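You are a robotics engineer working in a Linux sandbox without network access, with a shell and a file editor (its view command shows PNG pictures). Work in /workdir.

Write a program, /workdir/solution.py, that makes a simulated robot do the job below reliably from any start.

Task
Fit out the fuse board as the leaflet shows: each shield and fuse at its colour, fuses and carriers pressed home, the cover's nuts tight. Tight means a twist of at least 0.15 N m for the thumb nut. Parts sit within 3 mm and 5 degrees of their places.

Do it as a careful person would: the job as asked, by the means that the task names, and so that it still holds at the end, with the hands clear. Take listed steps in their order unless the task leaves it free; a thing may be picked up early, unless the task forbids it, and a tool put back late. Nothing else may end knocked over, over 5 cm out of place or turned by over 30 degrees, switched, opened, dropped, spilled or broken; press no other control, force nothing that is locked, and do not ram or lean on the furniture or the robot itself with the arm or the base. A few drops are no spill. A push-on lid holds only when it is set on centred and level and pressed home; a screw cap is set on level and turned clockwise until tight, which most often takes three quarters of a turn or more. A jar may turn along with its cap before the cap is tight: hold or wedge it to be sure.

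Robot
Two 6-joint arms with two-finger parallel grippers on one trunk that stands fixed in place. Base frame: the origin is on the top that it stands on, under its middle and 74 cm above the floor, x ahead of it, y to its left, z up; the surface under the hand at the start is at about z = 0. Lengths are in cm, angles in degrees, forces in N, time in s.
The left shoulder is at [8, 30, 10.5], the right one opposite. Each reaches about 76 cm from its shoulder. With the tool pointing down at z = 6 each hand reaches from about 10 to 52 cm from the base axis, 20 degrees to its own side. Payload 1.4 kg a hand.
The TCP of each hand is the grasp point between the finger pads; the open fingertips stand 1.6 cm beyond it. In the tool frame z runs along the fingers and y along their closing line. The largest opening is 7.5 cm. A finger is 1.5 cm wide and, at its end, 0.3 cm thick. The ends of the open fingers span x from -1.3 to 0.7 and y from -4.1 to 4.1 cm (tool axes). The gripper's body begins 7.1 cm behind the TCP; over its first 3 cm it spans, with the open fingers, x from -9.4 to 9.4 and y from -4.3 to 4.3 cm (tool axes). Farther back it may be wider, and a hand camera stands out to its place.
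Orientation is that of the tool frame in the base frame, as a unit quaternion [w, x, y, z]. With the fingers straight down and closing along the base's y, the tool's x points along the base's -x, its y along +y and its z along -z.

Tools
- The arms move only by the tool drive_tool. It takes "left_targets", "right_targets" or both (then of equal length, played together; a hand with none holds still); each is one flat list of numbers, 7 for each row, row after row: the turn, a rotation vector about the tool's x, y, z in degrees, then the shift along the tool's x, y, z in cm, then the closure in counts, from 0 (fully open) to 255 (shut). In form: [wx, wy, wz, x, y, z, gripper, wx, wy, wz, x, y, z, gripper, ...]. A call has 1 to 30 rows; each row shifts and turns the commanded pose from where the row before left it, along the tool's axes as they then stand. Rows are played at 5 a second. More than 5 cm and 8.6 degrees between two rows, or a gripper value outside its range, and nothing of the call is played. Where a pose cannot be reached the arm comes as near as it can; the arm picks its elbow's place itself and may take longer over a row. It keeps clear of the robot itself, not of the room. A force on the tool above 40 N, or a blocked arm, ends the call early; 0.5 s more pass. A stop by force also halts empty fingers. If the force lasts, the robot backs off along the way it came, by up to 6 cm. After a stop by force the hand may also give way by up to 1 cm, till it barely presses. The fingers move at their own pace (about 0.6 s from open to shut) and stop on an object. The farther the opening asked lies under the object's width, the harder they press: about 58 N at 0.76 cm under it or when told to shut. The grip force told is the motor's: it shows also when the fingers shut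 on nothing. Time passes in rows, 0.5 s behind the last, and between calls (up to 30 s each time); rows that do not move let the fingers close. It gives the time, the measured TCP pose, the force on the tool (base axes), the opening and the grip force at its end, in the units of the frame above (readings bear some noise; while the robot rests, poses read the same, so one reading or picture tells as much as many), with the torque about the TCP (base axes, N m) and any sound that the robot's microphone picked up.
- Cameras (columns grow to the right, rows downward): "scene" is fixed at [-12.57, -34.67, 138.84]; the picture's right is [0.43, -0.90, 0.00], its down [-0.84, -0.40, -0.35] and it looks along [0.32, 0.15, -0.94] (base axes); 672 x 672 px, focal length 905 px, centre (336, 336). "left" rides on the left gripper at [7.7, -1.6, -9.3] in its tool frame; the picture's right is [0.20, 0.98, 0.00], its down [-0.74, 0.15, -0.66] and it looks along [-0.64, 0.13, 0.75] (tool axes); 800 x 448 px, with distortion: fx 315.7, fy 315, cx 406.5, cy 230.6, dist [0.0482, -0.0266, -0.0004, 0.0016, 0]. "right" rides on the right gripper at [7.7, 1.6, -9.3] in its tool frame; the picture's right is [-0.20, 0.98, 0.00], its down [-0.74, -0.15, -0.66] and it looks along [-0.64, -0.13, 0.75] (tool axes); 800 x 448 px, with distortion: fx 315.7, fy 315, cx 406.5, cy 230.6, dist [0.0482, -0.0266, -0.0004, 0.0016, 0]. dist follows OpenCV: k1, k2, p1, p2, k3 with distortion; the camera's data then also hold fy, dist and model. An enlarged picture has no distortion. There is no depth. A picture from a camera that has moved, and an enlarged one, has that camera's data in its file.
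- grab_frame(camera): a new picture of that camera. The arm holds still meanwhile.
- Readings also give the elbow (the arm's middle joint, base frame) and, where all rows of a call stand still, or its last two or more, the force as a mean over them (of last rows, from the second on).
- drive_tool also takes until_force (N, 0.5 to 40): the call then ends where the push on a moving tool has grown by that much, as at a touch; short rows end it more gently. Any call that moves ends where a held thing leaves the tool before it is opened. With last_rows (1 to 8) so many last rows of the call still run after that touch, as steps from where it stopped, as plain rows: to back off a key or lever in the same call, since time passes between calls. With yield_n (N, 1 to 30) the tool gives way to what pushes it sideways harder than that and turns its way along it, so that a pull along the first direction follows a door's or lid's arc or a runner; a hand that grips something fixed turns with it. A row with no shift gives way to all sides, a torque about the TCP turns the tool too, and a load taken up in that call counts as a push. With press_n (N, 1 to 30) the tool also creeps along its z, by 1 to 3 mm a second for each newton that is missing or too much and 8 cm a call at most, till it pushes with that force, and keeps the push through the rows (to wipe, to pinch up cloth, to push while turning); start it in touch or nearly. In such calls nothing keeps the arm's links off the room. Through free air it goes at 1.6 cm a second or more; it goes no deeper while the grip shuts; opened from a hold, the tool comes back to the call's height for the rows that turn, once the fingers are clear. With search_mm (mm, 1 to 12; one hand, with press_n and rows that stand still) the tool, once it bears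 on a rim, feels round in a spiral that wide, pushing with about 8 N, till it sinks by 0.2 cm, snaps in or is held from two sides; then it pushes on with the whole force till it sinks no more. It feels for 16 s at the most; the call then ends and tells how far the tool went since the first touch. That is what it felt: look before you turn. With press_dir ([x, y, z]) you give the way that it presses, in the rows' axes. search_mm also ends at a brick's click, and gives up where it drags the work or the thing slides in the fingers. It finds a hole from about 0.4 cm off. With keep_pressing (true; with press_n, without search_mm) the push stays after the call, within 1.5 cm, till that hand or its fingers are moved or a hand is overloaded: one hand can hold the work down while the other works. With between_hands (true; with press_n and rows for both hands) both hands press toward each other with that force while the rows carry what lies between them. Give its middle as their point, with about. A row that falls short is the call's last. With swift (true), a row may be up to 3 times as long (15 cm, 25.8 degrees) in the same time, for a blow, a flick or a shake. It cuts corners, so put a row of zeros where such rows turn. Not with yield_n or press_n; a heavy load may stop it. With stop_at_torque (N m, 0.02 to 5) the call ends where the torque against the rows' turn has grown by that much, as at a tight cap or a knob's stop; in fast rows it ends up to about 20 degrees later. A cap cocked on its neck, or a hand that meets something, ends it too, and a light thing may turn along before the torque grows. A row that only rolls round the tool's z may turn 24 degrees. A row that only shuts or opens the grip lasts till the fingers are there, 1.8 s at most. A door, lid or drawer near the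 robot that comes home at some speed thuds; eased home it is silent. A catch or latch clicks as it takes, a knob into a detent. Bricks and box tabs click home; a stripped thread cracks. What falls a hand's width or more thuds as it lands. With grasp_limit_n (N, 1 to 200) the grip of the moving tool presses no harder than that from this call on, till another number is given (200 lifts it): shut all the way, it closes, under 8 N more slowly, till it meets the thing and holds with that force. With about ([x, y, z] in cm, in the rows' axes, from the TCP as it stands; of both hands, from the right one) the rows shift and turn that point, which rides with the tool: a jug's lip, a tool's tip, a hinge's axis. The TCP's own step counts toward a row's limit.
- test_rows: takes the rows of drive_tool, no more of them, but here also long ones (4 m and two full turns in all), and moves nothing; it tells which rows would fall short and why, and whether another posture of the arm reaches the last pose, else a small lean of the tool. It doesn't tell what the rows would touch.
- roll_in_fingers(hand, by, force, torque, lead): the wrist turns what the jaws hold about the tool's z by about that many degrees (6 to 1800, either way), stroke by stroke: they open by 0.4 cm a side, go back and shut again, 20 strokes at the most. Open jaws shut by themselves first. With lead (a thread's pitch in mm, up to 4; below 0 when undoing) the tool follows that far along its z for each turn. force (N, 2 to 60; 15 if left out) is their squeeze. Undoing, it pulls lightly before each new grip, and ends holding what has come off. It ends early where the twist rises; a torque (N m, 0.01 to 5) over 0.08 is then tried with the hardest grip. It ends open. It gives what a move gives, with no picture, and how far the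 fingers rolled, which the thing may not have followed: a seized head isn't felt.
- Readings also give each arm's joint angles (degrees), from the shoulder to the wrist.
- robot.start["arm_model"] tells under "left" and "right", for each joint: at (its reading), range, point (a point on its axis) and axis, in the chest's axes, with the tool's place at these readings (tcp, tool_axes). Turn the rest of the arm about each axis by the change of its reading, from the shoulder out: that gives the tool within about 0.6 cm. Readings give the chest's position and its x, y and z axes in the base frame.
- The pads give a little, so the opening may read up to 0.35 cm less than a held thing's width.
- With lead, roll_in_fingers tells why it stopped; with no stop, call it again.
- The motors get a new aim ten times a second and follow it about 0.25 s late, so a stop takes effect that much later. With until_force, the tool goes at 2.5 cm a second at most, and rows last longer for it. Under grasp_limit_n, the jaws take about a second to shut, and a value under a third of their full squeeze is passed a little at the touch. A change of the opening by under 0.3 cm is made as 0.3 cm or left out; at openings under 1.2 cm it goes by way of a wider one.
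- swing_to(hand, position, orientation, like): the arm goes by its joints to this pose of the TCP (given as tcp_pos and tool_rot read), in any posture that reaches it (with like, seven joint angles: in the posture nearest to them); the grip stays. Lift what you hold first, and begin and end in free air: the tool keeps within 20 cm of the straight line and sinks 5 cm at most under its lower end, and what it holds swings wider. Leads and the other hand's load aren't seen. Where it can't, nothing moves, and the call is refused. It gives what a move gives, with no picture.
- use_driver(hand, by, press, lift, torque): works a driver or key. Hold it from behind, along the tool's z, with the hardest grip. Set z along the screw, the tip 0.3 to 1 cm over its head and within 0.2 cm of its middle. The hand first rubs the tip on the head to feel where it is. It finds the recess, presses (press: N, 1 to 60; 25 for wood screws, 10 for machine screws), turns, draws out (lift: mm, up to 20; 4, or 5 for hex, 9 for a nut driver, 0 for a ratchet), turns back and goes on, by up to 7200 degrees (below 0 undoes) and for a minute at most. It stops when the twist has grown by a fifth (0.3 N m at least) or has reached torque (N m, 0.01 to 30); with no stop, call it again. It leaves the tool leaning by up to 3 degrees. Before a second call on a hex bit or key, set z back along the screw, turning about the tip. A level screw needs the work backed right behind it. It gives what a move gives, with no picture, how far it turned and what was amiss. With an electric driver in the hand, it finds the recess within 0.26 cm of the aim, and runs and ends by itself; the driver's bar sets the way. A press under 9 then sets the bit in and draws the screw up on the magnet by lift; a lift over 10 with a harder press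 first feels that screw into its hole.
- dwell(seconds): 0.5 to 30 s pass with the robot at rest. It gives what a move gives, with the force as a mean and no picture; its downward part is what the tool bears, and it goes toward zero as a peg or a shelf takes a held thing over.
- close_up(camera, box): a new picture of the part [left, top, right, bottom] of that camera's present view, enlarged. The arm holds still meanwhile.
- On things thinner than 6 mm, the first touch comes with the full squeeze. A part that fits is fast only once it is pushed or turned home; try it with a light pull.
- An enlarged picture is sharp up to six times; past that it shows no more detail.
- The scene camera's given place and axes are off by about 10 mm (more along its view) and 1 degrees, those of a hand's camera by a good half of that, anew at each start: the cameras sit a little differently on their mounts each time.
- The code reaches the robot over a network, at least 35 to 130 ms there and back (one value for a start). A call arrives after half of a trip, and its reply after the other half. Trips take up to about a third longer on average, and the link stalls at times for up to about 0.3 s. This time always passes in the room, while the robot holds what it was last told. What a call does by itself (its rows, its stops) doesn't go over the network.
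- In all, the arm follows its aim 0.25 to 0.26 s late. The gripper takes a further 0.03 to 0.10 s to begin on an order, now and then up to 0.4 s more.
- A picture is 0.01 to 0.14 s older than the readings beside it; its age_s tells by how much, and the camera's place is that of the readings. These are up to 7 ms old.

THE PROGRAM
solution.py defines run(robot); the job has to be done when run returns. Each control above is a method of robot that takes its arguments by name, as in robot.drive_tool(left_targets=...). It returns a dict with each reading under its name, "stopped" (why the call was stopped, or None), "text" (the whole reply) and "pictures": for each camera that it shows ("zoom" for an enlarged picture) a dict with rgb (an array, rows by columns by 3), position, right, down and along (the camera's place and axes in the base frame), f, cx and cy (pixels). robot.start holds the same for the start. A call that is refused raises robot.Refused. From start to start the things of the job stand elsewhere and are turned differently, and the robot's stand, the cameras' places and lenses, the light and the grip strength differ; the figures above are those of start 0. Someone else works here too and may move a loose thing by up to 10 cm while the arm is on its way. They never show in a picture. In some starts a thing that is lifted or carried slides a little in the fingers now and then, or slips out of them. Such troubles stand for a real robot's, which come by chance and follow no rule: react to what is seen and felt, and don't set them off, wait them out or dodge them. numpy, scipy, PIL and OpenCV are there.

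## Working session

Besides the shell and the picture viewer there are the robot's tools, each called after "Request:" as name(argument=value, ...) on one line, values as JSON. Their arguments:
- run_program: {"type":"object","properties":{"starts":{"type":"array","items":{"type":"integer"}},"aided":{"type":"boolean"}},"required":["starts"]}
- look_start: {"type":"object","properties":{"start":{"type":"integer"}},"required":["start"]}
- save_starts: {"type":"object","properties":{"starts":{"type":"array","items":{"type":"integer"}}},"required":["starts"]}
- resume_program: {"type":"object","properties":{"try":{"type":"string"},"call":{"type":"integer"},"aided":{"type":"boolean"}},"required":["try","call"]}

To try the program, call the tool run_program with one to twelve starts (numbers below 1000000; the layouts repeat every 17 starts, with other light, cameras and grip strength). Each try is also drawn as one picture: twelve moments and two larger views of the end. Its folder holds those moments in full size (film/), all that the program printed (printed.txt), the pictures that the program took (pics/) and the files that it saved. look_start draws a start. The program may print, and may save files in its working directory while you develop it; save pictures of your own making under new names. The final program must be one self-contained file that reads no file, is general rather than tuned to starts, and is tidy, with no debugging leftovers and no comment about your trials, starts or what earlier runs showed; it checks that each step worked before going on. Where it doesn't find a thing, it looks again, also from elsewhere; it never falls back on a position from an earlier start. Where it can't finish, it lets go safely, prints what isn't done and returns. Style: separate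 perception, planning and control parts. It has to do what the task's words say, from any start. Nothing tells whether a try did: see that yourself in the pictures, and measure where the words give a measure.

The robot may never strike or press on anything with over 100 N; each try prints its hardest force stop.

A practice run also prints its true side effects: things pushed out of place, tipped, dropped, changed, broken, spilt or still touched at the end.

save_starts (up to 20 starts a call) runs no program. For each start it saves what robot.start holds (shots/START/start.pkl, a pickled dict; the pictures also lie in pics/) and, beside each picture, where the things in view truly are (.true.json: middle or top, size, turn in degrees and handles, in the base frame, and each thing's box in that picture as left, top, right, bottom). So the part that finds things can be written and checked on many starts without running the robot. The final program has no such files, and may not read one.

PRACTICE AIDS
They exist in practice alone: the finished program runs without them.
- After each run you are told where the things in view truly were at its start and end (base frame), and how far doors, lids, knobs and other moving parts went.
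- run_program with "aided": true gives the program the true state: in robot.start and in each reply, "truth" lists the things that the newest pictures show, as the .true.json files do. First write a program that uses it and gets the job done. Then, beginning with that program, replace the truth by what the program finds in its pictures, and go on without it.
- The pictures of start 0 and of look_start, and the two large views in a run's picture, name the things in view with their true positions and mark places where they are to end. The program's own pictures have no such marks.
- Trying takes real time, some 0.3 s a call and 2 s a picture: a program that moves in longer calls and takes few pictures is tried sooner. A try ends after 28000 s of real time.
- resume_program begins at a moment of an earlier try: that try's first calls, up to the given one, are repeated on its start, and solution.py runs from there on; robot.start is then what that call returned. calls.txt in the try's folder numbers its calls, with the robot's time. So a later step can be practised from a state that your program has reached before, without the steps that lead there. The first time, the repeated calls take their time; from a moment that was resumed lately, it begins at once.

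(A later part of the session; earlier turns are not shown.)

View /workdir/v/h.png

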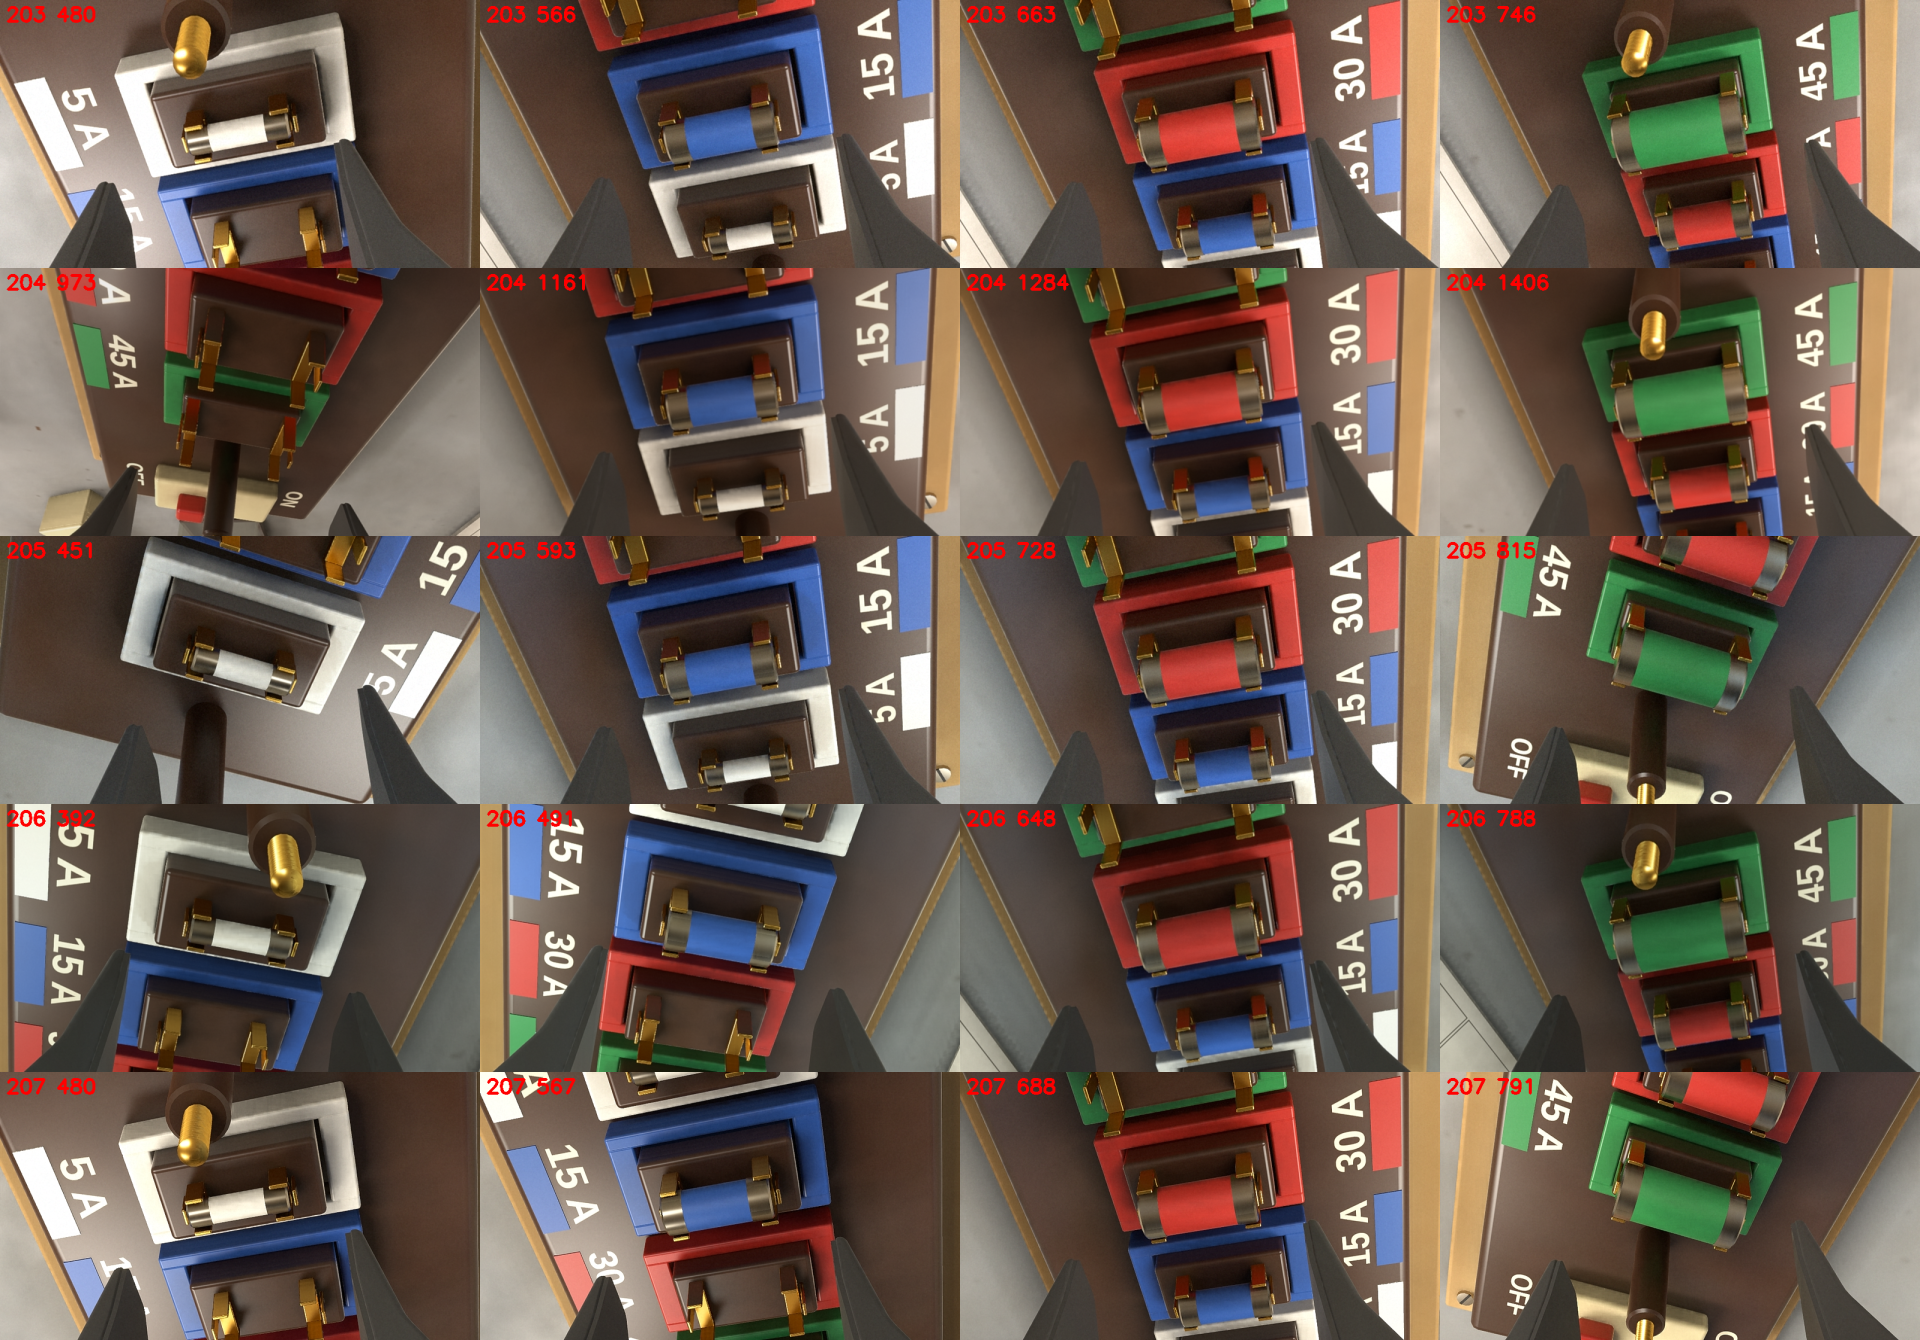

